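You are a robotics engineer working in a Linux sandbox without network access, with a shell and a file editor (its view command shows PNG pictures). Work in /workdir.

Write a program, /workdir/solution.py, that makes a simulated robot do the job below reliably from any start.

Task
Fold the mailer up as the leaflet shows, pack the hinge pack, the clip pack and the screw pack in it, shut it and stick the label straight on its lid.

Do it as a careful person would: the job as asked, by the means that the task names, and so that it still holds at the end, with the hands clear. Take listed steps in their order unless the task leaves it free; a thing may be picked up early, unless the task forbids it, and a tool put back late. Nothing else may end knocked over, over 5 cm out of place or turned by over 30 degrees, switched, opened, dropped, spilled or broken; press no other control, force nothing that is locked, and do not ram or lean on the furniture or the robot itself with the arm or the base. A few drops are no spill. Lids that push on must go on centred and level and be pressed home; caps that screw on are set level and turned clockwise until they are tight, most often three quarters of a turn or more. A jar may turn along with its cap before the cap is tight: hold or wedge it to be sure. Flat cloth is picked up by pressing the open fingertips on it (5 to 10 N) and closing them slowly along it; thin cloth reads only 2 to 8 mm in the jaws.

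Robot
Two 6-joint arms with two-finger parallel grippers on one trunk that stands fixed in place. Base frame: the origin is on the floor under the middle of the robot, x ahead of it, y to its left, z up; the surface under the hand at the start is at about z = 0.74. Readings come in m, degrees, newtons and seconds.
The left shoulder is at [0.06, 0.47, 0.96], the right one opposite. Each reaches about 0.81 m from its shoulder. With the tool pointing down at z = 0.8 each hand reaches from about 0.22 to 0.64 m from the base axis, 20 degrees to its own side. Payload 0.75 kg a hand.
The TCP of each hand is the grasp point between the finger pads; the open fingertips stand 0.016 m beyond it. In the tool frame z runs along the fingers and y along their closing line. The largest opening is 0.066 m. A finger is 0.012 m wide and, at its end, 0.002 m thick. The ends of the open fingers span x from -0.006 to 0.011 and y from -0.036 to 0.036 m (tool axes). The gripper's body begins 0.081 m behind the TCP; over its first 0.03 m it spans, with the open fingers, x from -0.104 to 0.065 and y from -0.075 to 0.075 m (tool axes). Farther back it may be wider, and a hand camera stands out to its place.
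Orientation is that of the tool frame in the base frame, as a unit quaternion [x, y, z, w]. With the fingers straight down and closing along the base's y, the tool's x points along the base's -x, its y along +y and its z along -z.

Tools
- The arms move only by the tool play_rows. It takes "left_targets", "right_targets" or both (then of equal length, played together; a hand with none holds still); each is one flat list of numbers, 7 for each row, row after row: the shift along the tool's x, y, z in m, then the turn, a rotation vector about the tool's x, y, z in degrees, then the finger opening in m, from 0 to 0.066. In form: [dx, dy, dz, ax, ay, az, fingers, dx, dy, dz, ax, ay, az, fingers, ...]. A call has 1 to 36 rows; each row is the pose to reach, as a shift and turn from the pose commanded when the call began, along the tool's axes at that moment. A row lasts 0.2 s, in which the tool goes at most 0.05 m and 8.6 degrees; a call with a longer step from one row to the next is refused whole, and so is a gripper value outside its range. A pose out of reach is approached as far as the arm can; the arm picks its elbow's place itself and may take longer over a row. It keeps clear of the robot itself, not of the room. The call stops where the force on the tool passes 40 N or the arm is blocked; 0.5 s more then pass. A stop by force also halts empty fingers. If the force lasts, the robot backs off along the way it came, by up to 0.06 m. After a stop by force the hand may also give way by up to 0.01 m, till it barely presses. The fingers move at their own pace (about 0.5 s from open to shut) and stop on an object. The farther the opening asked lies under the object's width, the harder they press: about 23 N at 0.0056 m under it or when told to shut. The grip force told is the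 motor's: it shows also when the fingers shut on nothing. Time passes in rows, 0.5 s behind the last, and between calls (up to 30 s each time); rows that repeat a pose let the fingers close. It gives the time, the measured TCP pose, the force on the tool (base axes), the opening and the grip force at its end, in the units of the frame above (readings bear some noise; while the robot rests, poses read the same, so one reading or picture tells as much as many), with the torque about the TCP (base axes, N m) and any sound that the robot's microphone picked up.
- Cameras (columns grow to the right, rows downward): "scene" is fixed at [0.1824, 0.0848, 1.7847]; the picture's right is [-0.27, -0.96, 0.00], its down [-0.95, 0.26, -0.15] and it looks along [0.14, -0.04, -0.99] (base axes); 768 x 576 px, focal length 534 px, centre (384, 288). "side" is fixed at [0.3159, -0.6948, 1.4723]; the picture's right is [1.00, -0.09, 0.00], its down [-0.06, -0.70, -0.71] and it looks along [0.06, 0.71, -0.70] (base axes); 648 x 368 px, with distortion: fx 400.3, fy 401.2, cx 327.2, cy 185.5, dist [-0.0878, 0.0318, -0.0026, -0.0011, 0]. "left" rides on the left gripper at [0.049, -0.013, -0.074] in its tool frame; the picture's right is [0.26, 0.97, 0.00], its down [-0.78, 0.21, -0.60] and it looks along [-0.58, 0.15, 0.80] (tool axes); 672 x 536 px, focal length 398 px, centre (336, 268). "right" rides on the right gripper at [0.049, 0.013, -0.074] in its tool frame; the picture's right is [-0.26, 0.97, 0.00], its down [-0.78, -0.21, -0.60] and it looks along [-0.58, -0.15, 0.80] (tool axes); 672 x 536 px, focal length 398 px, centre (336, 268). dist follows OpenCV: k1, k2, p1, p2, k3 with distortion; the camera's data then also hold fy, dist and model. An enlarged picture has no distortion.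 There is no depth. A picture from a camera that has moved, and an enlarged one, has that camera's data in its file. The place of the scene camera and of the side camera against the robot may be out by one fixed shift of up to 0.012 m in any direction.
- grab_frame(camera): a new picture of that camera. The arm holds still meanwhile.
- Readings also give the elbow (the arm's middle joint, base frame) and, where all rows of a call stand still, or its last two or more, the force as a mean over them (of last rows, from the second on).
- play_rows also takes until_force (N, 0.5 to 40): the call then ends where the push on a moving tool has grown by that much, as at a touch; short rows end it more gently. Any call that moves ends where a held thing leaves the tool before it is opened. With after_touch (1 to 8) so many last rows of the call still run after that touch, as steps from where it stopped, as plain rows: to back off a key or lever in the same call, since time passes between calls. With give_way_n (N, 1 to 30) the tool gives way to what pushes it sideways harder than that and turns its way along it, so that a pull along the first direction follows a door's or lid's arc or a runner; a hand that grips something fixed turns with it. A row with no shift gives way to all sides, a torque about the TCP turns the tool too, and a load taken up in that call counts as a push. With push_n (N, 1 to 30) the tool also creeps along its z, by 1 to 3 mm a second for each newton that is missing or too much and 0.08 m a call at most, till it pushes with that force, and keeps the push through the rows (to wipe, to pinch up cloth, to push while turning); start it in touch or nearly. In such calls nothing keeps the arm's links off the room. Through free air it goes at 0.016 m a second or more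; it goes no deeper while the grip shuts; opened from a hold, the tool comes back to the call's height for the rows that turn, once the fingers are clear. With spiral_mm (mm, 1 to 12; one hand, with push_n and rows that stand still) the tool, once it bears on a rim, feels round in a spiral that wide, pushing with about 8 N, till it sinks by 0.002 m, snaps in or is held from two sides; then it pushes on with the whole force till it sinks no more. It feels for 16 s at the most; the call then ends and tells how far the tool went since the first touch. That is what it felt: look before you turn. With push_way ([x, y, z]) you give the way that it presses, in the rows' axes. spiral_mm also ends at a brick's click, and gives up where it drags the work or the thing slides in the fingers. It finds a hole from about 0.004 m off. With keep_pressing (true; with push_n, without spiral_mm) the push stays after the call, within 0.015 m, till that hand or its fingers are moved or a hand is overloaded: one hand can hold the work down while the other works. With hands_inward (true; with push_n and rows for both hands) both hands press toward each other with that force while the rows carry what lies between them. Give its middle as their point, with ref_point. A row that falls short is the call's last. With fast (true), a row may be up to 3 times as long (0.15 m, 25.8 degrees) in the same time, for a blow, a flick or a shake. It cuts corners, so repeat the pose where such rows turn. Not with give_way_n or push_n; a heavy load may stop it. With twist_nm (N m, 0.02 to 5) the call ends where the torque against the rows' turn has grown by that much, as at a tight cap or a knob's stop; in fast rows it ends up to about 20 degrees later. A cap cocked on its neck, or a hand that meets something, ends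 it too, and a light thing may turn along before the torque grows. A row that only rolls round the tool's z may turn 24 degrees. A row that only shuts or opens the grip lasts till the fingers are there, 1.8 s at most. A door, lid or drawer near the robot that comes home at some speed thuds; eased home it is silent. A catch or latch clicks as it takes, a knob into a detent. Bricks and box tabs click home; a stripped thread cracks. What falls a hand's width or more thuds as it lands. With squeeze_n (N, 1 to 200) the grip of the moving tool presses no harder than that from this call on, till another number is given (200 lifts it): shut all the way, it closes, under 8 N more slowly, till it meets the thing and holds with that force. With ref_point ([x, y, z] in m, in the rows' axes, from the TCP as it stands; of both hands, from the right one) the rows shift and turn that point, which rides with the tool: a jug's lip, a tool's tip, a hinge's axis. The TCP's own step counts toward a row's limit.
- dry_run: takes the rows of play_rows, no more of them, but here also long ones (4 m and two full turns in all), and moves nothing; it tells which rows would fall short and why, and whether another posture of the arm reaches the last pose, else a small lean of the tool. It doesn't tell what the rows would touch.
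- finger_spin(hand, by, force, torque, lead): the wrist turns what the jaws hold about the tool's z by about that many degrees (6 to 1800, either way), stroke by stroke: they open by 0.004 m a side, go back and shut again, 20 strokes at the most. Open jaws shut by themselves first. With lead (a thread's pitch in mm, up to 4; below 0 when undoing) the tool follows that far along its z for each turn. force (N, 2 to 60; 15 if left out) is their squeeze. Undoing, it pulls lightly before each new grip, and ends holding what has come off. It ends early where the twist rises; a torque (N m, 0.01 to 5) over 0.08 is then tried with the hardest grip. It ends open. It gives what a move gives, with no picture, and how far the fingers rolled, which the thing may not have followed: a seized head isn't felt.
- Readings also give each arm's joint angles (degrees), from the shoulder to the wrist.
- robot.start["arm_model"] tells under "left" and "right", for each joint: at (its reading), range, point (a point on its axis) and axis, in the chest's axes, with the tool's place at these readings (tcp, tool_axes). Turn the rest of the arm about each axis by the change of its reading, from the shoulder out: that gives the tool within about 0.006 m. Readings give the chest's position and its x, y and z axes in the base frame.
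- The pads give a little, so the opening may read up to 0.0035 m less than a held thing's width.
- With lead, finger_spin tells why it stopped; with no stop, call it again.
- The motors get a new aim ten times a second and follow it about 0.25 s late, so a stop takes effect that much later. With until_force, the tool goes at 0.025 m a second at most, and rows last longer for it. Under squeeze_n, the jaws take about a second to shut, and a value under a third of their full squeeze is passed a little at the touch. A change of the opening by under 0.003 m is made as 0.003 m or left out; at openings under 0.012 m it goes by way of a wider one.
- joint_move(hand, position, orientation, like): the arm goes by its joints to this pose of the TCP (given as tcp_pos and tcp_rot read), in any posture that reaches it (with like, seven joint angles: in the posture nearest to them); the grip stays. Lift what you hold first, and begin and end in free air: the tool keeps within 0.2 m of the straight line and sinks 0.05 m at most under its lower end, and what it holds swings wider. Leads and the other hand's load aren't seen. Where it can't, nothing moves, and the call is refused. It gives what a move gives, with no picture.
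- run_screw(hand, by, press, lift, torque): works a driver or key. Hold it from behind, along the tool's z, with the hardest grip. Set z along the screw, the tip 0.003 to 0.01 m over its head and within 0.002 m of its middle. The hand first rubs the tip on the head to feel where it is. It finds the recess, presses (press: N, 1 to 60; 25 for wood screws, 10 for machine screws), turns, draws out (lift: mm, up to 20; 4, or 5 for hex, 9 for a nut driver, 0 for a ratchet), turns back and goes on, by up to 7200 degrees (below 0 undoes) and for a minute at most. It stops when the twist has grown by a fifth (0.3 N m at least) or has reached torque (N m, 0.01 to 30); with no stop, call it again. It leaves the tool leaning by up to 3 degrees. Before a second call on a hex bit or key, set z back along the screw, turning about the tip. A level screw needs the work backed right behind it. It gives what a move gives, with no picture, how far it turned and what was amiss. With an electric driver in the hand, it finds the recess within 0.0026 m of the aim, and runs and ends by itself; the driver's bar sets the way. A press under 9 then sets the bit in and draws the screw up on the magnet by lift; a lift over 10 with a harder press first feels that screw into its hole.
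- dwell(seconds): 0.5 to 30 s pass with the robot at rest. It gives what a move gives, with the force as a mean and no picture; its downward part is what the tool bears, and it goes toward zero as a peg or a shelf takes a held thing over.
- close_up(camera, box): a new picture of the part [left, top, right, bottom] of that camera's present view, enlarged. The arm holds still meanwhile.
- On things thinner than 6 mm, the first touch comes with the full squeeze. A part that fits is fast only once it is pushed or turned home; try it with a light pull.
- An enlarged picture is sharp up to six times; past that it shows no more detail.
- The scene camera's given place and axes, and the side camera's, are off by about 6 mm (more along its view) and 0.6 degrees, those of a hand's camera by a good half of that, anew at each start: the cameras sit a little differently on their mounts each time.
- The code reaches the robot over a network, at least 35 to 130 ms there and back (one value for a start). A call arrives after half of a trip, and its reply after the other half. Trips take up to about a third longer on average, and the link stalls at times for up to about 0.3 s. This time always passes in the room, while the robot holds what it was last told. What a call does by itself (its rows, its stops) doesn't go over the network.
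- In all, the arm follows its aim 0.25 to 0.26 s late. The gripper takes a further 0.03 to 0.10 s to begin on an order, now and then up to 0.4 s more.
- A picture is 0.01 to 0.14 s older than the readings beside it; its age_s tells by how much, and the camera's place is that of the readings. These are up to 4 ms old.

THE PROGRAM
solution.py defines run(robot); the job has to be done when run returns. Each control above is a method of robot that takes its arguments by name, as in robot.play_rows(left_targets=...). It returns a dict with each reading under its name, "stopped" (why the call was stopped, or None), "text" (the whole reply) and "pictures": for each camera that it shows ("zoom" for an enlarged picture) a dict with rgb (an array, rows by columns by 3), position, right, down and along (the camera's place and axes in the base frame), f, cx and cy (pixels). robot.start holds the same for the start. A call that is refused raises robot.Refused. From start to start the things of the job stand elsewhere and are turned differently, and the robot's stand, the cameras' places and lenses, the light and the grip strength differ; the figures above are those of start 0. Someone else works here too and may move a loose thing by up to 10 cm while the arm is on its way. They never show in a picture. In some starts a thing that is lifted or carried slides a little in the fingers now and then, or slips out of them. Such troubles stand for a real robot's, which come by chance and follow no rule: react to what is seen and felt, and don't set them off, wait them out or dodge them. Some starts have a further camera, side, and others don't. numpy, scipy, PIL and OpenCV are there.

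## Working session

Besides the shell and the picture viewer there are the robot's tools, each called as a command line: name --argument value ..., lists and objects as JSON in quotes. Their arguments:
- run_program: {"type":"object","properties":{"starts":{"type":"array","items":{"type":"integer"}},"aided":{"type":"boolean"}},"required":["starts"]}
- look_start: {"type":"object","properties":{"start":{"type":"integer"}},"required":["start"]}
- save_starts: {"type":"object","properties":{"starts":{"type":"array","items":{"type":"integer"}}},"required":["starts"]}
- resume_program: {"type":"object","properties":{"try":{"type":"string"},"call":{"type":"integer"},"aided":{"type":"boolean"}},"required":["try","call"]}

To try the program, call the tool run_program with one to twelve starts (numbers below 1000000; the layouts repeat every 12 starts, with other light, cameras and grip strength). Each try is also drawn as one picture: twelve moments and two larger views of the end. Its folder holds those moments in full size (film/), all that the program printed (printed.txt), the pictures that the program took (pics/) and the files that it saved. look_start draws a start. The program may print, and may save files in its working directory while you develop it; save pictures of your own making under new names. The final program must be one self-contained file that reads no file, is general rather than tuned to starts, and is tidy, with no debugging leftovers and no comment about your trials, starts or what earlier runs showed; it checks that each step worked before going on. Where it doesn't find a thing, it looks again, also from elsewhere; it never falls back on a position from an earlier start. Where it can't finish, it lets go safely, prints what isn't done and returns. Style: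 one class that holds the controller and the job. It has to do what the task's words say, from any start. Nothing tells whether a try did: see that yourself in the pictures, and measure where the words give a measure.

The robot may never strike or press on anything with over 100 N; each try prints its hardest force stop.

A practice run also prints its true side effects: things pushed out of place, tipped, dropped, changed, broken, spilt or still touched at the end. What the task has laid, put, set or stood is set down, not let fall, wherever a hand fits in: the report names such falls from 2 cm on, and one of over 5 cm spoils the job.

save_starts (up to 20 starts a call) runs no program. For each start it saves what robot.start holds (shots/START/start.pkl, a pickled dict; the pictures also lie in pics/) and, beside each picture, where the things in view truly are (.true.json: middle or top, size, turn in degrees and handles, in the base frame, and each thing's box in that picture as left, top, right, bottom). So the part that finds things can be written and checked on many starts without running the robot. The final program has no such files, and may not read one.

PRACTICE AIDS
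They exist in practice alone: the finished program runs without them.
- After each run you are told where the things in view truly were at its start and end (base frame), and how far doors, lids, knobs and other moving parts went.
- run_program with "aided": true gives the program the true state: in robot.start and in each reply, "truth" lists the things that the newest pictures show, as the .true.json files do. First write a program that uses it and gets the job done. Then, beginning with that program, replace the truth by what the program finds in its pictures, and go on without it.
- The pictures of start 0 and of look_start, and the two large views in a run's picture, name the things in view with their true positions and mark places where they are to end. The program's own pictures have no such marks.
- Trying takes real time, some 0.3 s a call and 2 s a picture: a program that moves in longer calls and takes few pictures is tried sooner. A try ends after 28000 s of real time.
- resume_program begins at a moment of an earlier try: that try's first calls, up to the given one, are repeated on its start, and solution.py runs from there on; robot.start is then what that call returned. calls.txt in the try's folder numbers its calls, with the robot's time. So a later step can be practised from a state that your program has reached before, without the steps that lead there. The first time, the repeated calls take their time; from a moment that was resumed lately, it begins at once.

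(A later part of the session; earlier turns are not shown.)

```bash
cd /workdir && cat src/c_cal.py src/c_see.py src/d_place.py
```

```text
    # ------------------------------------------------------------------ cameras and calibration
    def scene_view(self, middle=None, width=None):
        """A picture of the scene camera; with a middle (base frame), enlarged to that width there."""
        if middle is None:
            view = View(self.call("grab_frame", camera="scene")["pictures"]["scene"])
        else:
            size = A(self.scene.rgb.shape[1::-1])
            half = size / 2 * min(1, width * self.scene.f / norm(middle - self.scene.place) / size[0])
            at = np.clip(self.scene.pixel(middle), half, size - half)
            box = [int(v) for v in (*(at - half), *(at + half))]
            view = View(self.call("close_up", camera="scene", box=box)["pictures"]["zoom"])
        view.told = view.place, view.axes
        view.place, view.axes = view.place + self.scene_fix[:3], rotation(self.scene_fix[3:]) @ view.axes
        return view

    def hand_view(self, h):
        view = View(self.call("grab_frame", camera=h)["pictures"][h])
        place, tool = self.reading(h)
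        view.hand, view.joints = h, self.joints(h)
        view.seat = (view.place - place) @ tool, tool.T @ view.axes
        return self.seat(view)

    def seat(self, view, own=False):
        """Puts a hand camera where it truly is, in the base frame or in that of its own fingertips."""
        place, tool = (np.zeros(3), np.eye(3)) if own else self.true_pose(view.hand, view.joints)
        mount = self.mount[view.hand]
        view.place, view.axes = place + tool @ (view.seat[0] + mount[:3]), tool @ rotation(mount[3:]) @ view.seat[1]
        return view

    def plan_view(self, view, height, pitch=3.0):
        """The picture as a map of a level plane; gives it with the base coordinates of its pixels."""
        grid = np.stack([*np.meshgrid(np.arange(100, 800, pitch), np.arange(-600, 650, pitch), indexing="ij")], -1)
        at = view.pixel(np.dstack([grid, np.full(grid.shape[:2], height)])).astype(np.float32) - 0.5
        return cv2.remap(view.soft, at[..., 0], at[..., 1], cv2.INTER_LINEAR), grid

    @staticmethod
    def cardness(rgb):
        """From 0 to 1: how much a colour looks like brown card."""
        r, g, b = np.moveaxis(rgb, -1, 0)
        warmth, hue = (r - b) / (r + b + 10), (g - b) / (np.maximum(r - b, 0) + 3)
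        return np.clip((warmth - 0.07) / 0.08, 0, 1) * (warmth < 0.62) * (hue > 0.25) * (hue < 1.0)

    def seek_blank(self):
        """Finds the flat blank anywhere on the table; gives its frame as (x, y, yaw)."""
        colours, grid = self.plan_view(self.scene_view(), self.table + 3, 4.0)
        card = cv2.copyMakeBorder(self.cardness(colours).astype(np.float32) - 0.5, *[72] * 4, cv2.BORDER_CONSTANT, value=-0.5)
        best = (-1,)
        for yaw in range(0, 360, 3):
            shape = np.zeros((145, 145), np.uint8)
            corners = (OUTLINE @ turn("z", yaw)[:2, :2].T / 4 + 72)[:, ::-1]
            cv2.fillPoly(shape, [np.round(corners * 16).astype(np.int32)], 1, shift=4)
            pattern = 2.0 * shape - cv2.dilate(shape, np.ones((9, 9), np.uint8))
            _, score, _, (j, i) = cv2.minMaxLoc(cv2.matchTemplate(card, pattern.astype(np.float32), cv2.TM_CCORR))
            best = max(best, (2 * score / abs(pattern).sum(), *grid[i, j], yaw))
        if best[0] < 0.55:
            raise Trouble("the blank is not to be seen")
        return A(best[1:])

    def blank_marks(self, view, frame, table, reach, hidden=None):
        """Edge points of the flat blank as a picture shows them: which, at what pixel, normal and weight."""
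        axes = turn("z", frame[2])
        points, outward = EDGE @ axes.T + [frame[0], frame[1], table], EDGE_OUT @ axes.T
        brown = view.soft[..., 0] - view.soft[..., 2]
        at, normal, fall = view.edges(brown, points, np.cross([0, 0, 1], outward), outward, reach, hidden)
        good = (fall > 0.25 * np.percentile(brown, 85)) & ((points - view.place) @ view.axes[:, 2] > 20)
        good &= ~EDGE_SLOT | (reach <= 8)
        facing = ((view.place - points) * outward).sum(1) / norm(view.place - points) > 0.15
        return good, at[good], normal[good], np.where(facing, 0.3, 1.0)[good]

    @staticmethod
    def blank_misfit(view, frame, table, marks):
        good, at, normal, weight = marks
        points = EDGE[good] @ turn("z", frame[2]).T + [frame[0], frame[1], table]
        return weight * ((view.pixel(points) - at) * normal).sum(1)

    def find_blank(self):
        """Sets the mailer's frame from the scene camera's view of the flat blank; gives that view."""
        frame = self.seek_blank()
        view = self.scene_view(A([*frame[:2], self.table]) + turn("z", frame[2]) @ [0, 50, 0], 660)
        for reach in (16, 8, 4, 3):
            marks = self.blank_marks(view, frame, self.table, reach)
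            frame = least_squares(lambda x: self.blank_misfit(view, x, self.table, marks), frame,
                                  loss="cauchy", f_scale=reach / 6).x
        self.origin, self.yaw = A([*frame[:2], self.table]), wrap(frame[2])
        return view

    @staticmethod
    def finger_points(opening, back):
        """Corners of both fingers so far behind their ends: [finger, inner or outer, -x or +x side]."""
        half, thick, slope_in, slope_out, slope_low, slope_high = FINGER
        back = A(back, float)[:, None, None, None]
        x = A([-half, half]) + back * A([-slope_low, slope_high])
        y = A([-1, 1])[:, None, None] * (opening / 2 + A([[0], [thick]]) + back * A([[slope_in], [slope_out]]))
        return np.stack(np.broadcast_arrays(x, y, -back), -1)

    def finger_edges(self, opening):
        """Points, directions and outward ways of the fingers' outline as their own camera sees it."""
        c = self.finger_points(opening, np.r_[0, np.linspace(3, 28, 12)])
        points, along, outward = [], [], []
        for k in (0, 1):
            for line, out in ((c[1:, k, 1, 1], c[1:, k, 1, 1] - c[1:, k, 0, 0]),
                              (c[1:, k, 0, 0], c[1:, k, 0, 0] - c[1:, k, 1, 1]),
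                              (np.linspace(*c[0, k, 0], 12)[2:-2], A([[0, 1 - 2 * k, 1.0]] * 8))):
                points += [line]
                along += [np.gradient(line, axis=0)]
                outward += [0.1 * out]
        return map(np.vstack, (points, along, outward))

    def finger_mask(self, view, margin):
        """The part of a hand camera's picture that its open fingers hide."""
        mask = np.zeros(view.rgb.shape[:2], np.uint8)
        self.seat(view, own=True)
        corners = self.finger_points(66, [0, 55])
        for k in (0, 1):
            hull = cv2.convexHull(view.pixel(corners[:, k].reshape(-1, 3)).clip(-9999, 9999).astype(np.int32))
            cv2.fillConvexPoly(mask, hull, 1)
        self.seat(view)
        return cv2.dilate(mask, np.ones((2 * margin + 1,) * 2, np.uint8))

    def finger_marks(self, views, reach):
        view = self.seat(views[0], own=True)
        dark = -np.mean([v.soft[..., 0] for v in views], 0)
        at, normal, fall = view.edges(dark, *self.finger_edges(66), reach)
        return at, normal * (fall > 8)[:, None]

    def finger_misfit(self, view, marks):
        points = next(self.finger_edges(66))
        return ((self.seat(view, own=True).pixel(points) - marks[0]) * marks[1]).sum(1)

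    def survey(self):
        """Pictures of the blank by both hand cameras."""
        views = []
        for h in HANDS:
            for pose in SURVEY:
                place, tool = posed(h, pose[3:], *pose[:3])
                self.fly(**{h: (self.local([*HOME, TABLE] + turn("z", -90) @ place), turn("z", -90 - self.yaw) @ tool, 66)})
                self.call("dwell", seconds=0.5)
                views.append(self.hand_view(h))
            self.park(h)
        return views

    def fit_mount(self, views):
        """Fits a hand camera's place to the outline of its fingers; gives their edge marks."""
        h = views[0].hand

        def misfit(mount):
            self.mount[h] = mount
            return np.r_[self.finger_misfit(views[0], marks), mount / ARM_SPREAD[15:]]

        for reach in (30, 15, 6, 3):
            marks = self.finger_marks(views, reach)
            self.mount[h] = least_squares(misfit, self.mount[h], loss="cauchy", f_scale=max(1, reach / 6)).x
        return self.finger_marks(views, 3)

    def calibrate(self, views):
        """Fits the errors of the arms, the camera mounts and the blank's frame to the hand cameras' pictures."""
        own = {h: [v for v in views if v.hand == h] for h in HANDS}
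        fingers = {h: self.fit_mount(own[h]) for h in HANDS}
        hidden = {h: self.finger_mask(own[h][0], 7) for h in HANDS}
        spread = np.r_[12, 12, 1, 1.5, ARM_SPREAD, ARM_SPREAD]
        prior = np.r_[self.origin[:2], self.yaw, TABLE, np.zeros(42)]
        x = np.concatenate([prior[:4]] + [part[h] for h in HANDS for part in (self.zero, self.shift, self.wrist, self.mount)])

        def adopt(x):
            for h, errors in zip(HANDS, x[4:].reshape(2, -1)):
                self.zero[h], self.shift[h], self.wrist[h], self.mount[h] = np.split(errors, [6, 9, 15])

        def misfits(x):
            adopt(x)
            return ([3 * self.finger_misfit(own[h][0], fingers[h]) for h in HANDS]
                    + [self.blank_misfit(self.seat(v), x[:3], x[3], m) for v, m in zip(views, marks)])

        for reach in (60, 40, 24, 14, 8, 5, 4):
            adopt(x)
            marks = [self.blank_marks(self.seat(v), x[:3], x[3], reach, hidden[v.hand]) for v in views]
            scale, leeway = max(reach / 5, 1), spread * (1 if reach < 20 else np.r_[[1] * 4, [*[1] * 6, *[0.2] * 9, *[1] * 6] * 2])
            for _ in range(4):
                error = np.concatenate(misfits(x))
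                slope = A([(np.concatenate(misfits(x + 0.01 * e)) - error) / 0.01 for e in np.eye(len(x))]).T
                weight = 1 / (1 + (error / scale) ** 2) / (4 * scale) ** 2
                x = x - np.linalg.solve(slope.T * weight @ slope + np.diag(leeway ** -2.0),
                                        slope.T @ (weight * error) + (x - prior) / leeway ** 2)
        self.fit_error = [abs(e) for e in misfits(x)[2:]]
        self.table, self.origin, self.yaw = x[3], x[[0, 1, 3]], wrap(x[2])
        return all(sum((e < 2).sum() for e, v in zip(self.fit_error, views) if v.hand == h) > 400 for h in HANDS)

    def fix_scene(self, view):
        """Shifts and turns the scene camera so that it sees the blank where the hands do."""
        frame, (place, axes), x = [*self.origin[:2], self.yaw], view.told, self.scene_fix

        def misfit(x):
            view.place, view.axes = place + x[:3], rotation(x[3:]) @ axes
            return np.r_[self.blank_misfit(view, frame, self.table, marks), 4 * x / [8, 8, 9, 0.5, 0.5, 0.5]]

        for reach in (45, 20, 8, 4, 3):
            marks = self.blank_marks(view, frame, self.table, reach)
            x = least_squares(misfit, x, loss="soft_l1", f_scale=max(1, reach / 6)).x
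            misfit(x)
        self.scene_fix = x

    # ------------------------------------------------------------------ seeing the folded mailer
    def placed(self, state):
        """Axes, shift and flat outline of each panel in the base frame."""
        frame, origin = turn("z", state["yaw"]), A([state["x"], state["y"], self.table])
        return {key: (frame @ axes, origin + frame @ shift, shape) for key, (axes, shift, shape) in panels(state).items()}

    def sketch(self, view, state):
        """The mailer as a view from above would show it: 1 on its faces and 2 on cut edges that face up."""
        image, parts = np.zeros(view.rgb.shape[:2], np.uint8), []
        for key, (axes, shift, shape) in self.placed(state).items():
            face = shape @ axes[:, :2].T + shift
            cuts = CUTS[key] @ axes.T + shift
            along = cuts[:, 1] - cuts[:, 0]
            upward = np.cross(along, axes[:, 2]) / norm(along)[:, None]
            upward *= np.sign(((cuts[:, 0] - face.mean(0)) * upward).sum(1))[:, None]
            parts.append((face[:, 2].max(), [face, face + 3 * axes[:, 2]], cuts[upward[:, 2] > 0.6]))
        for _, faces, cuts in sorted(parts, key=lambda part: part[0]):
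            for face in np.round(16 * view.pixel(A(faces)) - 8).astype(np.int32):
                cv2.fillPoly(image, [face], 1, shift=4)
            cv2.polylines(image, np.round(16 * view.pixel(cuts) - 8).astype(np.int32), False, 2, 2, shift=4)
        return image

    def evidence(self, view):
        """Per pixel, what speaks for a face of the card, and what for the dashes of a cut edge."""
        red, blue = view.soft[..., 0], view.soft[..., 2]
        warmth, rough = (red - blue) / (red + blue + 10), self.cardness(view.soft) > 0.5
        card, table = np.median(warmth[rough]), np.median(warmth[~rough])
        face = np.clip(((warmth - table) / (card - table) - 0.68) / 0.3, -0.5, 0.5) * rough - 0.5 * ~rough
        grey = view.soft.mean(2)
        dashes = np.sqrt(cv2.cornerMinEigenVal(grey, 5).clip(0)) / (cv2.blur(grey, (7, 7)) + 25)
        return face, cv2.GaussianBlur(dashes, (0, 0), 1.2) * rough / 0.012

    def refine(self, view, state, expected, spread):
        """Draws the mailer's outline and cut edges onto those in the view."""
        face, dashes = self.evidence(view)
        keys = list(state)

        def rim(values, offset=0):
            axes, shift, _ = zip(*self.placed(dict(zip(keys, values))).values())
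            axes, shift = A(axes)[RIM_PANEL], A(shift)[RIM_PANEL]
            return (axes @ (RIM + offset * UP)[..., None])[..., 0] + shift, (axes @ RIM_ALONG[..., None])[..., 0], axes[..., 2]

        def misfit(values):
            error = ((view.pixel(rim(values, offset)[0]) - at) * normal).sum(1)[good]
            return np.r_[np.arcsinh(error / leeway) / 2, (values - [expected[k] for k in keys]) / [spread[k] for k in keys]]

        values = A([state[key] for key in keys])
        for reach in (9, 5, 3):
            image, (points, along, thick) = self.sketch(view, dict(zip(keys, values))), rim(values)
            across = unit(np.cross(along, points - view.place))
            drawn = [map_coordinates(image, view.pixel(points + k * across).T[::-1] - 0.5, order=0) for k in (-2.8, 0, 2.8)]
            outward = across * np.where(drawn[2] == 0, 1, -1)[:, None]
            cut, outline = drawn[1] == 2, (drawn[0] == 0) != (drawn[2] == 0)
            offset = (~cut * 1.5 * np.sign((thick * outward).sum(1)))[:, None]
            edge = view.edges(view.soft[..., 0] - view.soft[..., 2], rim(values, offset)[0], along, outward, reach)
            ridge = view.edges(dashes, points, along, outward, reach, ridge=True)
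            at, normal, leeway = np.where(cut[:, None], ridge[0], edge[0]), edge[1], reach / 4
            good = np.where(cut, ridge[2] > 1.5, outline & (edge[2] > 8))
            values = least_squares(misfit, values, max_nfev=5).x
        return dict(zip(keys, values))

    def fit(self, view, doubtful=()):
        """Fits the mailer's frame and creases to a view; the doubtful creases may be at any angle."""
        face, dashes = self.evidence(view)
        cut, area = np.maximum(face, 0) + np.minimum(dashes, 2.5) - 0.8, (norm(self.origin - view.place) / view.f) ** 2
        creases = {**dict.fromkeys(list(PANELS)[1:], 0.0), **self.folds}
        state = expected = {"x": self.origin[0], "y": self.origin[1], "yaw": self.yaw, **creases}
        spread = {**dict.fromkeys(creases, 1.5), "front": 6, "back": 6, **dict.fromkeys([*doubtful, "x", "y", "yaw"], 30)}

        def score(state):
            image = self.sketch(view, state)
            strain = sum(4 * abs(state[key] - angle) / spread[key] for key, angle in creases.items())
            return area * (face[image == 1].sum() + cut[image == 2].sum()) - strain

        best = score(state)
        for step in (8, 4, 4, 2):
            for key in ["x", "y", "yaw", *(key for key in creases if spread[key] > 2)]:
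                values = np.arange(0, 125, 2.0) if key in doubtful else state[key] + A([-step, step]) / (1 + (key == "yaw"))
                for trial in ({**state, key: value} for value in values):
                    best, state = max((best, state), (score(trial), trial), key=lambda pair: pair[0])
        state = self.refine(view, state, expected, spread)
        image = self.sketch(view, state)
        self.origin, self.yaw = A([state.pop("x"), state.pop("y"), self.table]), state.pop("yaw")
        self.folds = {key: state[key] if spread[key] > 2 else angle for key, angle in creases.items()}
        return face[image == 1].mean() + 0.5

    def look(self, *doubtful):
        """Takes the hands away and measures the mailer anew."""
        self.park(*HANDS)
        view = self.scene_view(self.world([0, 40, 30]), 600)
        self.fit(view, doubtful)
        return view


    # ------------------------------------------------------------------ placing the blank
    def press(self, force=14, **poses):
        """Comes down on (place, tool axes[, opening]) and keeps pressing there."""
        self.fly(**{h: (p[0] + [0, 0, 30], p[1], p[2] if len(p) > 2 else 0) for h, p in poses.items()})
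        self.play({h: self.path(h, [(p[0] + [0, 0, 8],)], 13) for h, p in poses.items()})
        self.settle(*poses)
        self.play({h: self.path(h, [(p[0],), (None, None, None, [0, 0, -force])]) for h, p in poses.items()})
        for _ in range(5):
            sunk = {h: self.lag(h)[2] for h in poses if self.lag(h)[2] < -2.5}
            if not sunk:
                return
            self.play({h: self.path(h, [(self.aim(h)[0] + [0, 0, depth],)]) for h, depth in sunk.items()})
        raise Trouble("a hand finds nothing to press on")

    def release(self, *hands, up=30):
        """Takes the push off and lifts the hands."""
        self.play({h: self.path(h, [(None, None, None, [0, 0, 0]), (self.aim(h)[0] + [0, 0, up],)], 15) for h in hands})

    def fingertip_for(self, h, track):
        """The steepest tool axes with which a hand can follow these places over the table, or None."""
        if self.world(track)[:, 0].min() < 270:
            return None
        tools = (pointing(55 * SIDE[h] - self.yaw, pitch, 30 * SIDE[h]) for pitch in (85, 72, 60))
        return next((tool for tool in tools if all(self.easy(h, place, tool) for place in track)), None)

    def plan_drag(self):
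        """Tracks and tool axes for two fingertips that drag the flat blank a stretch towards its home."""
        middle, rest = A([0, 62, 0.0]), wrap(-90 - self.yaw)
        spots = A([(x, y, 3) for x in range(-200, 201, 20) for y in range(-90, 241, 20)
                   if cv2.pointPolygonTest(OUTLINE.astype(np.float32), (x, y), True) > 16])
        for most, farthest in ((65, 150), (45, 150), (30, 100), (15, 80), (0, 50)):
            angle = np.clip(rest, -most, most)
            goal = [*HOME, 0] + turn("z", -90) @ middle - [55 * min(1, abs(rest - angle) / 20), 0, -self.table]
            shift = self.local(goal) - middle
            shift *= min(1, farthest / (norm(shift) + 1e-6))
            tracks = np.stack([middle + u * shift + (spots - middle) @ turn("z", u * angle).T for u in np.linspace(0, 1, 5)], 1)
            options = [[(track, tool) for track in tracks for tool in [self.fingertip_for(h, track)] if tool is not None]
                       for h in HANDS]
            pairs = sorted(product(*options), key=lambda pair: (
                abs(norm(pair[0][0][0] - pair[1][0][0]) - 240) + 0.5 * norm(pair[0][0][0] + pair[1][0][0] - 2 * middle)
                + 400 * (pair[0][1][2, 2] + pair[1][1][2, 2])))
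            for (left, left_tool), (right, right_tool) in pairs:
                if (self.world(left) - self.world(right))[:, 1].min() > 110 and all(
                        clearance(a + HAND @ left_tool.T, b, right_tool) > 32 for a, b in zip(left, right)):
                    return {"left": (left, left_tool), "right": (right, right_tool)}
        raise Trouble("the blank is out of reach")

    def drag(self, tracks, force=12):
        """Presses fingertips on the card and slides it along their tracks."""
        self.press(force, **{h: (track[0], tool) for h, (track, tool) in tracks.items()})
        count = int(max(norm(np.diff(track, axis=0)).max() for track, _ in tracks.values()) / 10) + 1
        plans = {}
        for h, (track, _) in tracks.items():
            track = track - track[0] + self.aim(h)[0]
            places = np.vstack([np.linspace(a, b, count + 1)[1:] for a, b in zip(track, track[1:])])
            ways = np.repeat(np.diff(track, axis=0), count, 0)
            pushes = 0.3 * force * ways / (norm(ways)[:, None] + 2) - [0, 0, force]
            plans[h] = self.path(h, [(place, None, None, push) for place, push in zip(places, pushes)])
        self.play(plans)
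        self.release(*tracks)

    def bring(self, x, y):
        """Slides the mailer by its floor till it lies square at that place before the robot."""
        shift, angle = self.local([x, y, self.table]), wrap(-90 - self.yaw)
        h = "left" if self.origin[1] + y > 30 else "right"
        place, tool = posed(h, (15, -12, 3), 150, 84, -120)
        self.drag({h: (A([u * shift + turn("z", u * angle) @ place for u in (0, 0.5, 1)]), tool)})
        self.origin, self.yaw = self.world(shift), -90.0

    def at_home(self):
        return norm(self.origin[:2] - HOME) < 9 and abs(wrap(self.yaw + 90)) < 3

    def get_ready(self):
        """Calibrates hands and cameras on the flat blank and brings it before the robot, lid away."""
        self.park(*HANDS)
        self.find_blank()
        for _ in range(5):
            before, at_home = self.world(OUTLINE @ np.eye(2, 3)), self.at_home()
            views = self.survey()
            view = self.find_blank()
            if norm(self.world(OUTLINE @ np.eye(2, 3)) - before).max() > 3:
                continue
            good = self.calibrate(views)
            self.fix_scene(view)
            if good and at_home:
                return
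            for _ in range(10):
                if self.at_home():
                    break
                self.drag(self.plan_drag())
                self.park(*HANDS)
                self.find_blank()
        raise Trouble("the blank could not be placed and measured")
```

```bash
cd /workdir && cat src/e_fold.py src/f_pack.py src/g_shut.py
```

```text
    # ------------------------------------------------------------------ ways of folding
    def give(self, h, way):
        """How many mm the fingertips yield to each newton along that way."""
        axes, points, tip, _ = chain(h, self.goal[h])
        levers = np.cross(axes, tip - points) @ turn("z", self.yaw) @ way
        return (levers ** 2 / STIFFNESS).sum() / 1000

    def swing(self, h, stops, within=1.5, most=5):
        """Follows stops along a flap's arc, then pushes on along it till the fingertips are at the last one."""
        self.go(h, *stops, step=10)
        way, push, more = unit(stops[-1][0] - stops[-2][0]), self.push[h], 0
        for _ in range(5):
            short = -self.lag(h) @ way
            if abs(short) < within or more >= most:
                break
            more = min(most, more + 0.8 * short / self.give(h, way))
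            print('  more', round(short, 1), round(more, 1))
            self.go(h, (None, None, None, push + more * way), (None,))

    def stroke(self, h, panel, keys, angle, push=1):
        """The stop of a stroke at that angle of the panel's crease."""
        keys = A(keys, float)
        x, y, z, azimuth, pitch, roll, opening, force = (np.interp(angle, keys[:, 0], column) for column in keys.T[1:])
        point, tool = posed(h, (x, y, z), azimuth, pitch, roll)
        axes, shift, _ = panels({**self.folds, panel: angle})[panel]
        across = tool[:, 1] * np.sign(tool[2, 1])
        return axes @ point + shift + opening / 2 * across, tool, opening, push * force * axes[:, 2]

    def fold(self, h, panel, keys, start, end, step=5):
        """Takes a panel from its rest to that angle, holds it while the crease sets and lets it spring back."""
        self.swing(h, [self.stroke(h, panel, keys, a, np.clip((a - start) / 30, 0, 1))
                       for a in np.linspace(start, end, 2 + int((end - start) / step))])
        self.call("dwell", seconds=9)
        self.show('held', h); self.ang()
        rest = SET * end
        self.go(h, *[self.stroke(h, panel, keys, a, max(0, a - rest) / (end - rest))
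                     for a in np.arange(end, rest - 15, -8)], step=15)
        self.folds[panel] = rest
        if panel in ("front", "back") and end > 140:        # the flat ears were bent back on the side walls
            self.folds.update({(panel + " ear", side): -20.0 for side in (-1, 1)})

    def push_over(self, h, panel, keys, end, lead, step=5):
        """Folds a panel with shut fingers that come up behind it from `lead` away."""
        start = self.folds[panel] - 4
        place, tool, _, push = self.stroke(h, panel, keys, start)
        place = place - lead * unit(push)
        self.fly(**{h: (place - 70 * tool[:, 2], tool, 0)})
        self.go(h, (place,), step=20)
        self.settle(h, within=2.5)
        self.fold(h, panel, keys, start, end, step)
        self.back_off(h, 70)

    def crank(self, h, edge, tool, radius, angle, force, lift, aside=0):
        """Lifts a flat flap by its edge: the lower pad is pushed against it and takes it along on its arc."""
        across = tool[:, 1] * np.sign(tool[2, 1])
        edge, inward = edge + 33 * across, unit(across * [1, 1, 0])
        self.fly(**{h: (edge - 9 * inward + 30 * UP, tool, 66)})
        for force in force * A([1, 1.1, 1.2]):
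            self.go(h, (edge - 9 * inward + 6 * UP,), step=13)
            self.settle(h, within=1.2)
            self.go(h, (edge - 8 * inward,), (None, None, None, -4 * UP), step=3)
            foot = edge + self.lag(h)[2] * UP
            self.go(h, *[(foot - 8 * (1 - u) * inward, None, None, 3 * u * inward - 1.5 * UP) for u in (0.25, 0.5, 0.75, 1)])
            self.go(h, (None, None, None, 3 * inward - 5 * UP), (None,))
            self.go(h, (None, None, None, force * (inward + aside) - 4 * UP), (None, None, None, force * (inward + aside)))
            met, top, stops = self.lag(h) @ inward, np.radians(angle), []
            if met > 9:
                raise Trouble("the finger missed a flap's edge")
            for a in np.r_[1.5 / radius, np.linspace(3 / radius, top, int(radius * top / 2.5))]:
                radial, along = np.cos(a) * inward - np.sin(a) * UP, np.cos(a) * UP + np.sin(a) * inward
                stops.append((foot + (max(met, 0) + radius) * inward - radius * radial, None, None,
                              force * min(1, 1.75 - 1.5 * a) * (radial + aside) + lift * min(4 * a, 1) * along))
            self.go(h, *stops)
            slipped = self.lag(h) @ radial > 8
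            print('crank', force, (foot - edge)[2].round(1), round(met, 1), self.lag(h), slipped)
            self.go(h, (None, None, None, 0 * UP), (self.aim(h)[0] * UP + (edge - 9 * inward) * [1, 1, 0],), step=15)
            if not slipped:
                return
        raise Trouble("a flap keeps slipping off the finger")

    def back_off(self, h, length=60):
        """Draws a hand back along its fingers."""
        place, tool = self.aim(h)
        self.go(h, (None, None, None, 0 * UP), (place - length * tool[:, 2],))

    # ------------------------------------------------------------------ the walls
    def lift_back(self, attempt):
        """Gets a finger under the left wing and turns lid and back wall up like a page."""
        self.press(22, right=(A([70, 180, 3.0]), pointing(170, 60)))
        self.crank("left", *posed("left", (132.7, 180, 0), 180, 82, 90), 45, 32, 4.5 + attempt, 1.3)
        self.release("right")
        self.press(22, right=(A([25, -22, 6.0]), pointing(90, 55), 66))
        place, tool = self.stroke("left", "back", PAGE, 0)[:2]
        self.go("left", (place + [-30, 0, -2], tool), step=15)
        self.settle("left")
        self.go("left", (place + [-26, 0, -8.5],), (place + [-3, 0, -8.5], None, None, [0.6, 0, 0]), step=4)
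        self.fold("left", "back", PAGE, 0, 88)
        self.folds["wing", -1] = 13
        self.back_off("left")
        self.release("right")

    def crease_back(self, angle):
        """Pushes the raised lid over from behind, so that the back wall is left standing."""
        self.press(22, right=(A([202, -10, 6.0]), pointing(180, 84, 180), 66))
        if self.folds["back"] < 66:
            self.push_over("left", "back", BACK, 128, 7)
        self.push_over("left", "back", BACK_LOW, angle, 8)
        self.release("right")

    def raise_front(self, angle, attempt=0):
        """Lifts the front wall by its edge if it lies flat, and pushes it over so that it is left standing."""
        self.press(22, right=(A([71, 22, 3.0]), pointing(174, 45, 93)))
        if self.folds["front"] < 15:
            self.crank("left", *posed("left", (-57, -109, 0), 90, 79, 90), 55, 45, 6.5, 2.4, A([0.1, 0, 0]))
            self.folds["front"] = 22
            self.ang('cranked')
        start = max(24, self.folds["front"] - 7)
        place, tool = self.stroke("left", "front", FRONT, start)[:2]
        self.fly(left=(place + [0, -13, 45], tool, 66))
        self.go("left", (place + [0, -13, 0],), step=15)
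        self.settle("left")
        self.go("left", (place,), step=5)
        self.fold("left", "front", FRONT, start, angle)
        self.go("left", (self.aim("left")[0] + [0, -5, 50],))
        self.release("right", up=15)

    def fold_ear(self, h, name, angle):
        """Pushes an ear in, low down where its wall gives least."""
        self.push_over(h, (name, SIDE[h]), EARS[name], angle, 10 if self.folds[name, SIDE[h]] > 10 else 24, 8)

    def nudge(self, h, wall):
        """Pushes a wall upright again; folding an ear leans it outward."""
        stops = [self.stroke(h, wall, NUDGE[wall], angle, 0.5) for angle in range(62, 101, 4)]
        place, tool = stops[0][:2]
        self.fly(**{h: (place - 60 * tool[:, 2], tool, 0)})
        self.go(h, *stops, (None,), (None,), step=15)
        self.show('nudged', h); self.ang()
        self.go(h, *[(*stop[:3], 0 * UP) for stop in stops[-3::-2]], step=15)
        self.back_off(h)

    def side_stops(self, h, keys, finger):
        """The stops of a stroke across a side's creases; finger is 1 for the lower one and -1 for the upper."""
        stops = []
        for x, z, pitch, opening, push_x, push_z in keys:
            place, tool = posed(h, (x, -17, z), 180, pitch, -90)
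            tool = turn("x", 5) @ tool
            stops.append((place + finger * opening / 2 * tool[:, 1] * np.sign(-SIDE[h] * tool[0, 1]), tool, opening,
                          A([SIDE[h] * push_x, 0, push_z])))
        return stops

    def hold_end(self, h):
        """Holds the mailer down at the hand's own end."""
        standing = self.folds["inner", SIDE[h]] > 45
        place, tool = posed(h, (94.5, -14, 58.5) if standing else (80, -14, 3), 180, 78, -90)
        self.press(18, **{h: (place, turn("x", 6) @ tool)})

    def raise_side(self, h, attempt=0):
        self.crank(h, *posed(h, (212.7, -8, 0), 180, 82, -90), 59, 45, 4 + attempt, 1.1)
        self.snap('cranked')
        stops = self.side_stops(h, RAISE, 1)
        self.go(h, *stops[:2], step=15)
        self.settle(h, within=1.5)
        self.go(h, *stops[2:], step=8)
        self.call("dwell", seconds=5)
        self.snap('raised')
        self.go(h, *[(*stop[:3], 0 * UP) for stop in stops[:-4:-1]], (stops[-5][0] + 35 * UP,), step=15)

    def roll_side(self, h):
        """Turns the inner wall over and down, and pinches it to the outer wall till its tabs are over the slots."""
        stops = self.side_stops(h, ROLL, -1)
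        self.fly(**{h: stops[0][:3]})
        self.go(h, *stops[1:8], step=7)
        self.ang()
        self.go(h, *stops[8:], step=4)
        self.ang()
        for stop in self.side_stops(h, PINCH, -1):
            self.go(h, stop, (None,), squeeze_n=20)
        self.ang()
        self.go(h, (None, None, 0), (None,), squeeze_n=5)
        self.go(h, (None, None, 0, -16 * UP), (None,), (None,))
        self.ang()
        self.go(h, (None, None, 30, 0 * UP), (None,), (self.aim(h)[0] + 70 * UP,))
        self.folds.update({(name, SIDE[h]): 90.0 for name in ("front ear", "back ear", "outer", "top", "inner")})

    def lock_side(self, h):
        """Presses on a rolled wall so that its tabs click into the floor."""
        place, tool = posed(h, (93, -14, 60), 180, 80, -90)
        self.go(h, (place + 12 * UP, turn("x", 5) @ tool, 0), step=15)
        self.settle(h)
        self.go(h, (place,), (place - 2 * UP, None, None, -16 * UP), (None,), step=4)
        self.ang()
        self.release(h, up=60)


    # ------------------------------------------------------------------ the packs
    def find_pack(self, view, name):
        """Where a view shows a pack: its foot in the base frame, its yaw and its size as it lies; or None."""
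        channel, least, (length, width, height), _ = PACKS[name]
        own = view.soft[..., channel]
        mask = (own - np.delete(view.soft, channel, 2).max(2)) / (own + 20) > least
        mask = cv2.morphologyEx(mask.astype(np.uint8), cv2.MORPH_CLOSE, np.ones((7, 7), np.uint8))
        ways, found = A([turn("z", angle)[:2, 0] for angle in range(0, 360, 10)]).T, []
        for blob in cv2.findContours(mask, cv2.RETR_EXTERNAL, cv2.CHAIN_APPROX_SIMPLE)[0]:
            pixels = cv2.convexHull(blob)[:, 0] + 0.5
            outline = view.point(pixels, self.table + height)
            middle, area = outline.mean(0), cv2.contourArea(outline[:, :2].astype(np.float32))
            if not (0.25 < area / (length * width) < 3 and 170 < middle[0] < 760 and abs(middle[1]) < 640):
                continue
            scale = norm(middle - view.place) / view.f
            for size, yaw in product(A([(length, width, height), (length, height, width)]), (0, 60, 120)):
                def misfit(x):
                    corners = (CUBE * size) @ turn("z", x[2]).T + [x[0], x[1], self.table]
                    return scale * ((view.pixel(corners) @ ways).max(0) - (pixels @ ways).max(0) - 0.5)
                fit = least_squares(misfit, [*middle[:2], yaw], loss="cauchy", f_scale=1.5, max_nfev=30)
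                found.append((fit.cost + 25 * (size[2] > height), A([*fit.x[:2], self.table]), fit.x[2], size))
        self.cost = min(found, key=lambda f: f[0])[0] if found else None
        return min(found, key=lambda f: f[0])[1:] if found else None

    def grasp_for(self, h, foot, yaw):
        """Fingertip place and tool axes with which a hand takes a pack by its long sides."""
        place, points = self.local(foot) + 6 * UP, self.obstacles(h)
        place[2] += 3 * (abs(place[:2]) < [90, 54]).all()

        def ease(tool):
            joints = [self.solve(h, place + up * UP, tool) for up in (0, 60)]
            if any(q is None for q in joints):
                return -1
            return min(15, clearance(points, place, tool, 60), *(min(q[2] - 20, q[4] - 10, 175 - abs(q[5])) for q in joints))

        tool = max((pointing(yaw - self.yaw + flip, pitch, 180) for pitch in (72, 81, 60, 90) for flip in (0, 180)), key=ease)
        if ease(tool) < 0:
            raise Trouble("a pack is out of reach")
        return place, tool

    def holding(self, h, width):
        if abs(self.opening(h) + 1.5 - width) > 5:
            raise Trouble("the pack is not in the fingers")

    def take_pack(self, h, name, foot, yaw):
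        """Checks a pack's place from close by, grips it gently and lifts it; gives its size as it lies."""
        for _ in range(3):
            place, tool = self.grasp_for(h, foot, yaw)
            self.fly(**{h: (place + 62 * UP + 12 * tool[:, 0], tool, 66)})
            self.call("dwell", seconds=0.5)
            seen = self.find_pack(self.hand_view(h), name)
            if seen is None:
                raise Trouble(f"the {name} is not where it was")
            steady = norm(seen[0] - foot) < 14 and abs(wrap(seen[1] - yaw, 180)) < 20
            print('seen', name, seen, self.cost, seen[0] - foot)
            foot, yaw, size = seen
            if steady:
                break
        else:
            raise Trouble(f"the {name} keeps moving")
        place, tool = self.grasp_for(h, foot, yaw)
        self.fly(**{h: (place + (size[2] + 15) * UP, tool, size[1] + 20)})
        self.settle(h, within=1.5)
        self.go(h, (place + (size[2] - 17) * UP,), step=10)
        if self.lag(h)[2] > 4:
            raise Trouble(f"a finger came down on the {name}")
        self.go(h, (None, None, 0), (None,), (None,), squeeze_n=12)
        self.holding(h, size[1])
        self.go(h, (place + (size[2] + 25) * UP,), step=12)
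        self.holding(h, size[1])
        return size

    def put_pack(self, h, name, size):
        """Carries a pack round the lid's wing and sets it down in its place, the hand leaning off the side wall."""
        x, y = PACKS[name][3]
        place, tool = A([x, y, size[2] - 8 + abs(x) / 12]), turn("y", -x / 4) @ pointing(90, 72, 180)
        above = place + 70 * UP + [0, -14, 0]
        if abs(self.aim(h)[0][0]) > 130:
            self.fly(**{h: (above + [200 * SIDE[h] - x, -25, 0], tool)})
            self.holding(h, size[1])
        self.go(h, (self.aim(h)[0] * [1, 1, 0] + above * UP,), (above, tool), step=25)
        self.holding(h, size[1])
        self.go(h, (place + 24 * UP,), step=15)
        self.settle(h, within=1.2)
        self.go(h, (place,), (None, None, None, -3 * UP), step=6)
        self.holding(h, size[1])
        self.ang('down')
        self.go(h, (None, None, size[1] + 6, 0 * UP), (None,))
        self.go(h, (place - 25 * tool[:, 2],), (above + 15 * UP,), step=12)

    # ------------------------------------------------------------------ the lid
    def hold_wall(self, h):
        """Holds the tray by two fingertips on its side wall, so that it can't turn."""
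        self.press(20, **{h: (*posed(h, (95.5, -20, 58.5), 180, 54, 180), 46)})

    def crease_tuck(self, h, angle):
        """Clamps the tuck flap by its corner and turns it about its crease."""
        def stop(angle, opening, back=0):
            axes, shift, _ = panels({**self.folds, "tuck": angle})["tuck"]
            place, tool = posed(h, (52, 238, 1.5), 208, 0, -90)
            return axes @ (place - back * tool[:, 2]) + shift, axes @ tool, opening

        start, rest = self.folds["tuck"], SET * angle
        self.fly(**{h: stop(start, 36, 60)})
        self.go(h, stop(start, 36), step=20)
        self.settle(h, within=1.5)
        self.go(h, stop(start, 0), (None,), squeeze_n=12)
        self.ang('clamped')
        self.go(h, *[(*stop(a, 0), [0, 0.8, 0]) for a in np.linspace(start, angle, 20)[1:]])
        self.call("dwell", seconds=4)
        self.snap('tuck', at=(0, 30, 120))
        self.go(h, *[(*stop(a, 0), 0 * UP) for a in np.linspace(angle, rest, 8)[1:]])
        self.go(h, stop(rest, 26), (None,), stop(rest, 26, 60))
        self.folds["tuck"] = rest

    def fold_wing(self, h, angle):
        self.push_over(h, ("wing", SIDE[h]), WING, angle, 14, 7)

    def shut_stops(self, h):
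        stops = []
        for lid, y, pitch, opening, push_y, push_z in SHUT:
            tool = turn("y", 14 * SIDE[h]) @ pointing(90, pitch, -90 * SIDE[h])
            far = spot({**self.folds, "lid": lid}, "lid", 22 * SIDE[h], y, 0)
            stops.append((far - opening / 2 * tool[:, 1] * np.sign(tool[1, 1]), tool, opening, A([0, push_y, push_z])))
        return stops

    def shut_lid(self, h):
        """Tips the lid forward, pinches the tuck flap in as it nears the front wall and presses the lid home."""
        stops = self.shut_stops(h)
        self.fly(**{h: (stops[0][0] + 55 * UP, *stops[0][1:3])})
        self.go(h, stops[0], step=20)
        for stop in stops[1:]:
            self.go(h, stop, step=6, squeeze_n=12)
            self.ang()
        self.call("dwell", seconds=8)
        self.snap('shut')
        self.release(h, up=50)
```

```bash
cd /workdir && cat src/dev.py; cat dev/e28.py; cat b.sh lr.sh flt.sh; cat dev/sim.py; cat tmp/s5.py; cat runs/066_start4/log.txt
```

```text
import pickle, os, time, traceback
np.set_printoptions(precision=2, suppress=True, linewidth=200)
def print(*a):
    with open('log.txt', 'a') as f: f.write(' '.join(map(str, a)) + '\n')
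def _enc(o):
    if isinstance(o,View): return {'__view__':{k:v for k,v in vars(o).items() if k!='soft'}}
    if isinstance(o,dict): return {k:_enc(v) for k,v in o.items()}
    if isinstance(o,(list,tuple)): return type(o)(_enc(v) for v in o)
    return o
def _dec(o):
    if isinstance(o,dict):
        if '__view__' in o:
            v=View.__new__(View); v.__dict__.update(o['__view__']); v.soft=cv2.GaussianBlur(v.rgb.astype(np.float32),(0,0),0.7); return v
        return {k:_dec(v) for k,v in o.items()}
    if isinstance(o,(list,tuple)): return type(o)(_dec(v) for v in o)
    return o
def dump(o,p): pickle.dump(_enc(o),open(p,'wb'))
def undump(p): return _dec(pickle.load(open(p,'rb')))
AB={'left':'L','right':'R','front':'f','back':'b','outer':'o','inner':'i','wall':'w','top':'t','ear':'e'}
class Dev(Job):
    def __init__(s, robot, load=None):
        s.T={}; s.n=0; s.k=0; s.t0=time.time()
        if load:
            s.folds={}; s.room=ROOM; s.__dict__.update(undump(load)); s.folds={**dict.fromkeys(list(PANELS)[1:],0.),**s.folds}; s.robot=robot; s.k=0; s.trace=0; s.t0=time.time()
        else:
            super().__init__(robot); s.cams=dict(robot.start['pictures'])
            for t in robot.start.get('truth') or []: s.T[t['name']]=dict(t,t=0)
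    def call(s,name,**a):
        r=super().call(name,**a); s.n+=1
        for t in r.get('truth') or []: s.T[t['name']]=dict(t,t=s.now['t'])
        if r.get('stopped'): print('STOP',s.n,r['stopped'])
        for l in r.get('text','').split('\n'):
            if name not in ('grab_frame','close_up') and l.strip() and not l.startswith(('t:','left_','right_','left joints','right joints','chest','truth','stops so far','stopped in')): print('TEXT',s.n,s.now['t'],l[:200])
        return r
    def play(s,plans,*a,**k):
        for h,p in plans.items():
            Q=A([r[0] for r in p])
            if abs(Q[:,4]).min()<18 and not k.get('fast'): print('near singular',s.n,h,Q[abs(Q[:,4]).argmin()].round())
        try: super().play(plans,*a,**k)
        finally:
            if getattr(s,'trace',0) and not k.get('fast'):
                print(f"   {s.n} t={s.now['t']:.1f} "+' | '.join(f"{h[0]} p={s.pose(h)[0].round(1)} e={s.lag(h).round(1)} F={s.push[h].round(1)} op={s.opening(h):.0f}" for h in HANDS if h in plans or norm(s.push[h])>0))
    def check(s,name):
        d={k:v for k,v in s.__dict__.items() if k!='robot'}; dump(d,f'ck_{name}.pkl'); print(f'== checkpoint {name} call {s.n} t={s.now["t"]}')
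    def show(s,tag,*hs):
        for h in hs:
            p,R=s.pose(h); a,Ra=s.aim(h)
            print(f"{tag} t={s.now['t']} {h[0]} p={np.round(p,1)} err={np.round(p-a,1)} rot={np.round(rotvec(R@Ra.T),1)} op={s.opening(h):.1f}")
    def snap(s,name,cams=('scene',),at=(0,30,30),size=420):
        s.k+=1
        for c in cams:
            if c in HANDS: p=s.call('grab_frame',camera=c)['pictures'][c]
            else:
                C=View(s.cams[c]); P=s.world(at); u,v=C.pixel(P); hh,ww=C.rgb.shape[:2]
                w=min(size*C.f/norm(P-C.place)/2,ww/2,hh/2*4/3); h=w*.75; u=np.clip(u,w,ww-w); v=np.clip(v,h,hh-h)
                p=s.call('close_up',camera=c,box=[int(u-w),int(v-h),int(u+w),int(v+h)])['pictures']['zoom']
            cv2.imwrite(f's{s.k:02d}_{name}_{c}.png'.replace(' ','_'),p['rgb'][:,:,::-1])
        s.state(name)
    def state(s,tag=''):
        o=[]
        for n,t in sorted(s.T.items()):
            if 'now' in t and t['t']>=s.now['t']-.01 and abs(t['now'])>.5: o.append(''.join(AB.get(w,w) for w in n.split()[1:])+f"={t['now']:.0f}")
        m=s.T.get('mailer')
        if m: print('  ##',tag,'box',np.round(s.local(A(m['centre'])*1000)),round(wrap(m['yaw']-s.yaw)),'tilt',m['tilt'],'' if m['t']>=s.now['t']-.01 else '(old)',' '.join(o))
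def run(robot):
    try: main(robot)
    except Exception: print(traceback.format_exc())
def lower(place,tool,g):
    y=tool[:,1]*np.sign(tool[2,1]); return A(place,float)+y*(g/2+2)
def _ang(s,tag=''):
    s.call('grab_frame',camera='scene'); s.state(tag)
Dev.ang=_ang
def _angle(s,name):
    s.call('grab_frame',camera='scene'); t=s.T.get('mailer '+name)
    return round(t['now'],1) if t and t['t']>=s.now['t']-.01 else None
Dev.angle=_angle
NAMES={'front':'front wall','back':'back wall','lid':'lid','tuck':'tuck flap'}
for m_,n_ in ((-1,'left'),(1,'right')):
    for k_,t_ in (('front ear','front ear'),('back ear','back ear'),('wing','lid wing'),('outer','outer wall'),('top','wall top'),('inner','inner wall')): NAMES[k_,m_]=n_+' '+t_
def _true(s): return {k:s.T['mailer '+n]['now'] for k,n in NAMES.items() if 'mailer '+n in s.T and s.T['mailer '+n]['t']>=s.now['t']-.01}
Dev.true=_true
def _keep(s,name,view,doubt=()):
    s.k+=1; cv2.imwrite(f's{s.k:02d}_{name}.png',view.rgb[:,:,::-1])
    dump(dict(doubt=doubt,view=view,T=s.T,true=s.true(),origin=s.origin,yaw=s.yaw,folds=dict(s.folds),table=s.table),f'g{s.k:02d}_{name}.pkl')
Dev.keep=_keep
def load(robot,name='cal',run='024'):
    import glob
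    F=[(abs(undump(f)['now']['t']-robot.start['t']),f) for f in glob.glob(f'/workdir/runs/{run}_start*/ck_{name}.pkl')]
    print('load',min(F)); return Dev(robot,load=min(F)[1])
def _look(j,*doubt):
    j.park(*HANDS); v=j.scene_view(j.world([0,40,30]),600); j.call("grab_frame",camera="scene"); name='_'.join(map(nm,doubt))[:30] or 'look'; j.keep(name,v,doubt)
    q=j.fit(v,doubt); j.state(name); T=j.true()
    print('     fit',round(q,3),j.origin[:2].round(1),round(j.yaw,1),' '.join(f"{nm(k)}={a:.0f}"+(f"({T[k]:.0f})" if k in T else '') for k,a in j.folds.items() if abs(a)>2 or abs(T.get(k,0))>2))
    return v
Dev.look=_look
def nm(k): return k if isinstance(k,str) else k[0].replace(' ear','E')+'LR'[k[1]>0]
def main(robot):
    j=load(robot,'packed','065'); s=self=j
    j.hold_wall('left'); j.ang('held')
    j.fold_wing('right',162); j.snap('wingR',at=(0,30,80))
    j.release('left',up=50); j.park('left')
    j.hold_wall('right'); j.check('wingR')
    j.trace=1; j.crease_tuck('left',116); j.trace=0; j.snap('tucked',at=(0,30,80)); j.check('tuck')
    j.fold_wing('left',162); j.snap('wingL',at=(0,30,80)); j.check('wingL')
    j.trace=1; j.shut_lid('left'); j.trace=0; j.ang('let go')
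    j.release('right',up=50); j.folds.update(lid=90,tuck=88)
    j.look(); j.check('shut')
#!/bin/bash
cd /workdir; cat src/[a-y]_*.py src/dev.py $1 > solution.py; python3 -m py_compile solution.py; date +%T
#!/bin/bash
# last run: print, and montage of snaps.  usage: lr.sh cols width [glob]
cd /workdir; python3 -c "import cv2,numpy;cv2.imwrite(\"tmp/a.png\",numpy.zeros((8,8),\"uint8\"))"; D=$(ls -d runs/* | sort -V | tail -1); date +%T; echo $D
cat $D/log.txt 2>/dev/null | tail -${N:-70}
if [ -n "$1" ] && ls $D/${3:-s[0-9]*.png} >/dev/null 2>&1; then python3 dev/mont.py tmp/a.png $1 $2 $(cd $D; ls ${3:-s[0-9]*.png} | sed "s#^#$D/#"); fi
#!/bin/bash
sed -E 's/ [LR](be|fe|ow)=(89|90|91)//g; s/ [LR]iw=(98|99)//g; s/ [LR]wt=(80|81)//g; s/ (bw|fw)=(88|89|90)//g' | cut -c1-${W:-200}
exec(open('/workdir/dev/geo.py').read())
class Sim(Job):
    """kinematic dry run: prints low clearances per call"""
    lim=9; verbose=0
    def __init__(s,x=380,folds=None):
        super().__init__(NoRobot(0)); s.origin=A([x,-15,740.]); s.yaw=-90.; s.folds={**dict.fromkeys(list(PANELS)[1:],0.),**(folds or {})}; s.moving=(); s.on=False; s.t=0
        s.adrift=set(); s.park(*HANDS); s.on=True
    def call(s,name,**a): s.t+=a.get('seconds',0); return {'stopped':None,'text':''}
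    def joints(s,h): return s.goal[h] if h in s.goal else super().joints(h)
    def opening(s,h): return s.grip[h]
    def ang(s,*a): pass
    def show(s,*a): pass
    def snap(s,*a,**k): pass
    def drag(s,*a,**k):
        on=s.on; s.on=False; super().drag(*a,**k); s.on=on
    def fold(s,h,panel,*a,**k):
        s.moving=(nm(panel),); s.mv=(h,panel,s.folds[panel],A([s.stroke(h,panel,a[0],x)[0] for x in range(-40,170)])); s.top=-99
        super().fold(h,panel,*a,**k); s.moving=()
    def play(s,plans,ways=None,**o):
        import inspect
        who='<'.join(f'{f.function}:{f.lineno}' if f.function not in('go','fly') else f.function for f in inspect.stack()[1:4])
        worst={}; n=max(map(len,plans.values())); s.t+=.2*n+.6
        for k in range(n):
            for h,p in plans.items(): s.goal[h],s.grip[h],s.push[h]=p[min(k,len(p)-1)]
            if not s.on: continue
            if s.moving:
                hh,pn,r0,P=s.mv; x=norm(P-s.aim(hh)[0]).argmin()-40; s.top=max(s.top,x); s.folds[pn]=max(x,r0,SET*s.top)
            for h in plans:
                if len(plans)==2 and s.push[h][2]<-10 and n>1 and norm(plans[h][0][0]-plans[h][-1][0])<1e-6: continue
                q=s.goal[h]; c,_=clear(s,h,*s.aim(h),s.grip[h],s.folds,skip=14,other=(*s.aim(OTHER[h]),s.grip[OTHER[h]]),lim=s.lim+6)
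                for x in ('sing','joint','REACH'): c.pop(x,0)
                c={a:v for a,v in c.items() if (v[0]<s.lim or a in('stand','leaflet','hand')) and not(a in s.moving)}
                if q[4]<24: c['q4']=(round(q[4]),'')
                m=np.minimum(q-JOINT_MIN,JOINT_MAX-q); m[2]=q[2]-24
                if m.min()<7: c['joint']=(round(m.min()),int(m.argmin()))
                for a,v in c.items():
                    if v[0]<worst.get((h[0],a),(99,))[0]: worst[h[0],a]=(*v,f'{k+1}/{n}')
        if worst or s.verbose: print(who,' '.join(f'{h}:{a}={v[0]}({v[1]},{v[2]})' for (h,a),v in worst.items()), *([s.goal[h].round() for h in plans] if s.verbose or 1 else []))
exec(open('/workdir/dev/sim.py').read())
F={k:90. for k in list(PANELS)[1:] if k not in('lid','tuck') and k[0]!='wing'}
s=Sim(380,F); s.origin[1]=40; s.lim=12
s.hold_wall('right'); s.crease_tuck('left',118); print('--'); s.fold_wing('left',165); s.release('right'); s.park(*HANDS); print('--')
s.hold_wall('left'); s.fold_wing('right',165); s.release('left'); s.park(*HANDS); print('--')
for h in HANDS:
  o=(*posed(OTHER[h],(95.5,-20,58.5),180,54,180),46)
  for flip in (0,):
    print(h,flip)
    for k,st in zip(SHUT,s.shut_stops(h)):
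        tau=np.interp(k[0],[50,51,52,53,68,90],[66,80,95,110,110,88])
        c,q=clear(s,h,st[0],st[1]@turn('z',flip),st[2],{**s.folds,'lid':max(0,k[0]),'tuck':tau},other=o,skip=0); print('  ',k[0],None if q is None else q.round(),c)
load (0.10000000000002274, '/workdir/runs/065_start4/ck_packed.pkl')
Traceback (most recent call last):
  File "solution.py", line 1324, in run
    try: main(robot)
         ~~~~^^^^^^^
  File "solution.py", line 1357, in main
    j.hold_wall('left'); j.ang('held')
    ~~~~~~~~~~~^^^^^^^^
  File "solution.py", line 1214, in hold_wall
    self.press(20, **{h: (*posed(h, (95.5, -20, 58.5), 180, 54, 180), 46)})
    ~~~~~~~~~~^^^^^^^^^^^^^^^^^^^^^^^^^^^^^^^^^^^^^^^^^^^^^^^^^^^^^^^^^^^^^
  File "solution.py", line 845, in press
    self.play({h: self.path(h, [(self.aim(h)[0] + [0, 0, depth],)]) for h, depth in sunk.items()})
    ~~~~~~~~~^^^^^^^^^^^^^^^^^^^^^^^^^^^^^^^^^^^^^^^^^^^^^^^^^^^^^^^^^^^^^^^^^^^^^^^^^^^^^^^^^^^^^
  File "solution.py", line 1297, in play
    try: super().play(plans,*a,**k)
         ~~~~~~~~~~~~^^^^^^^^^^^^^^
  File "solution.py", line 503, in play
    raise Trouble(reply["stopped"] or "a hand fell short of its way")
<run_path>.Trouble: a hand fell short of its way
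```

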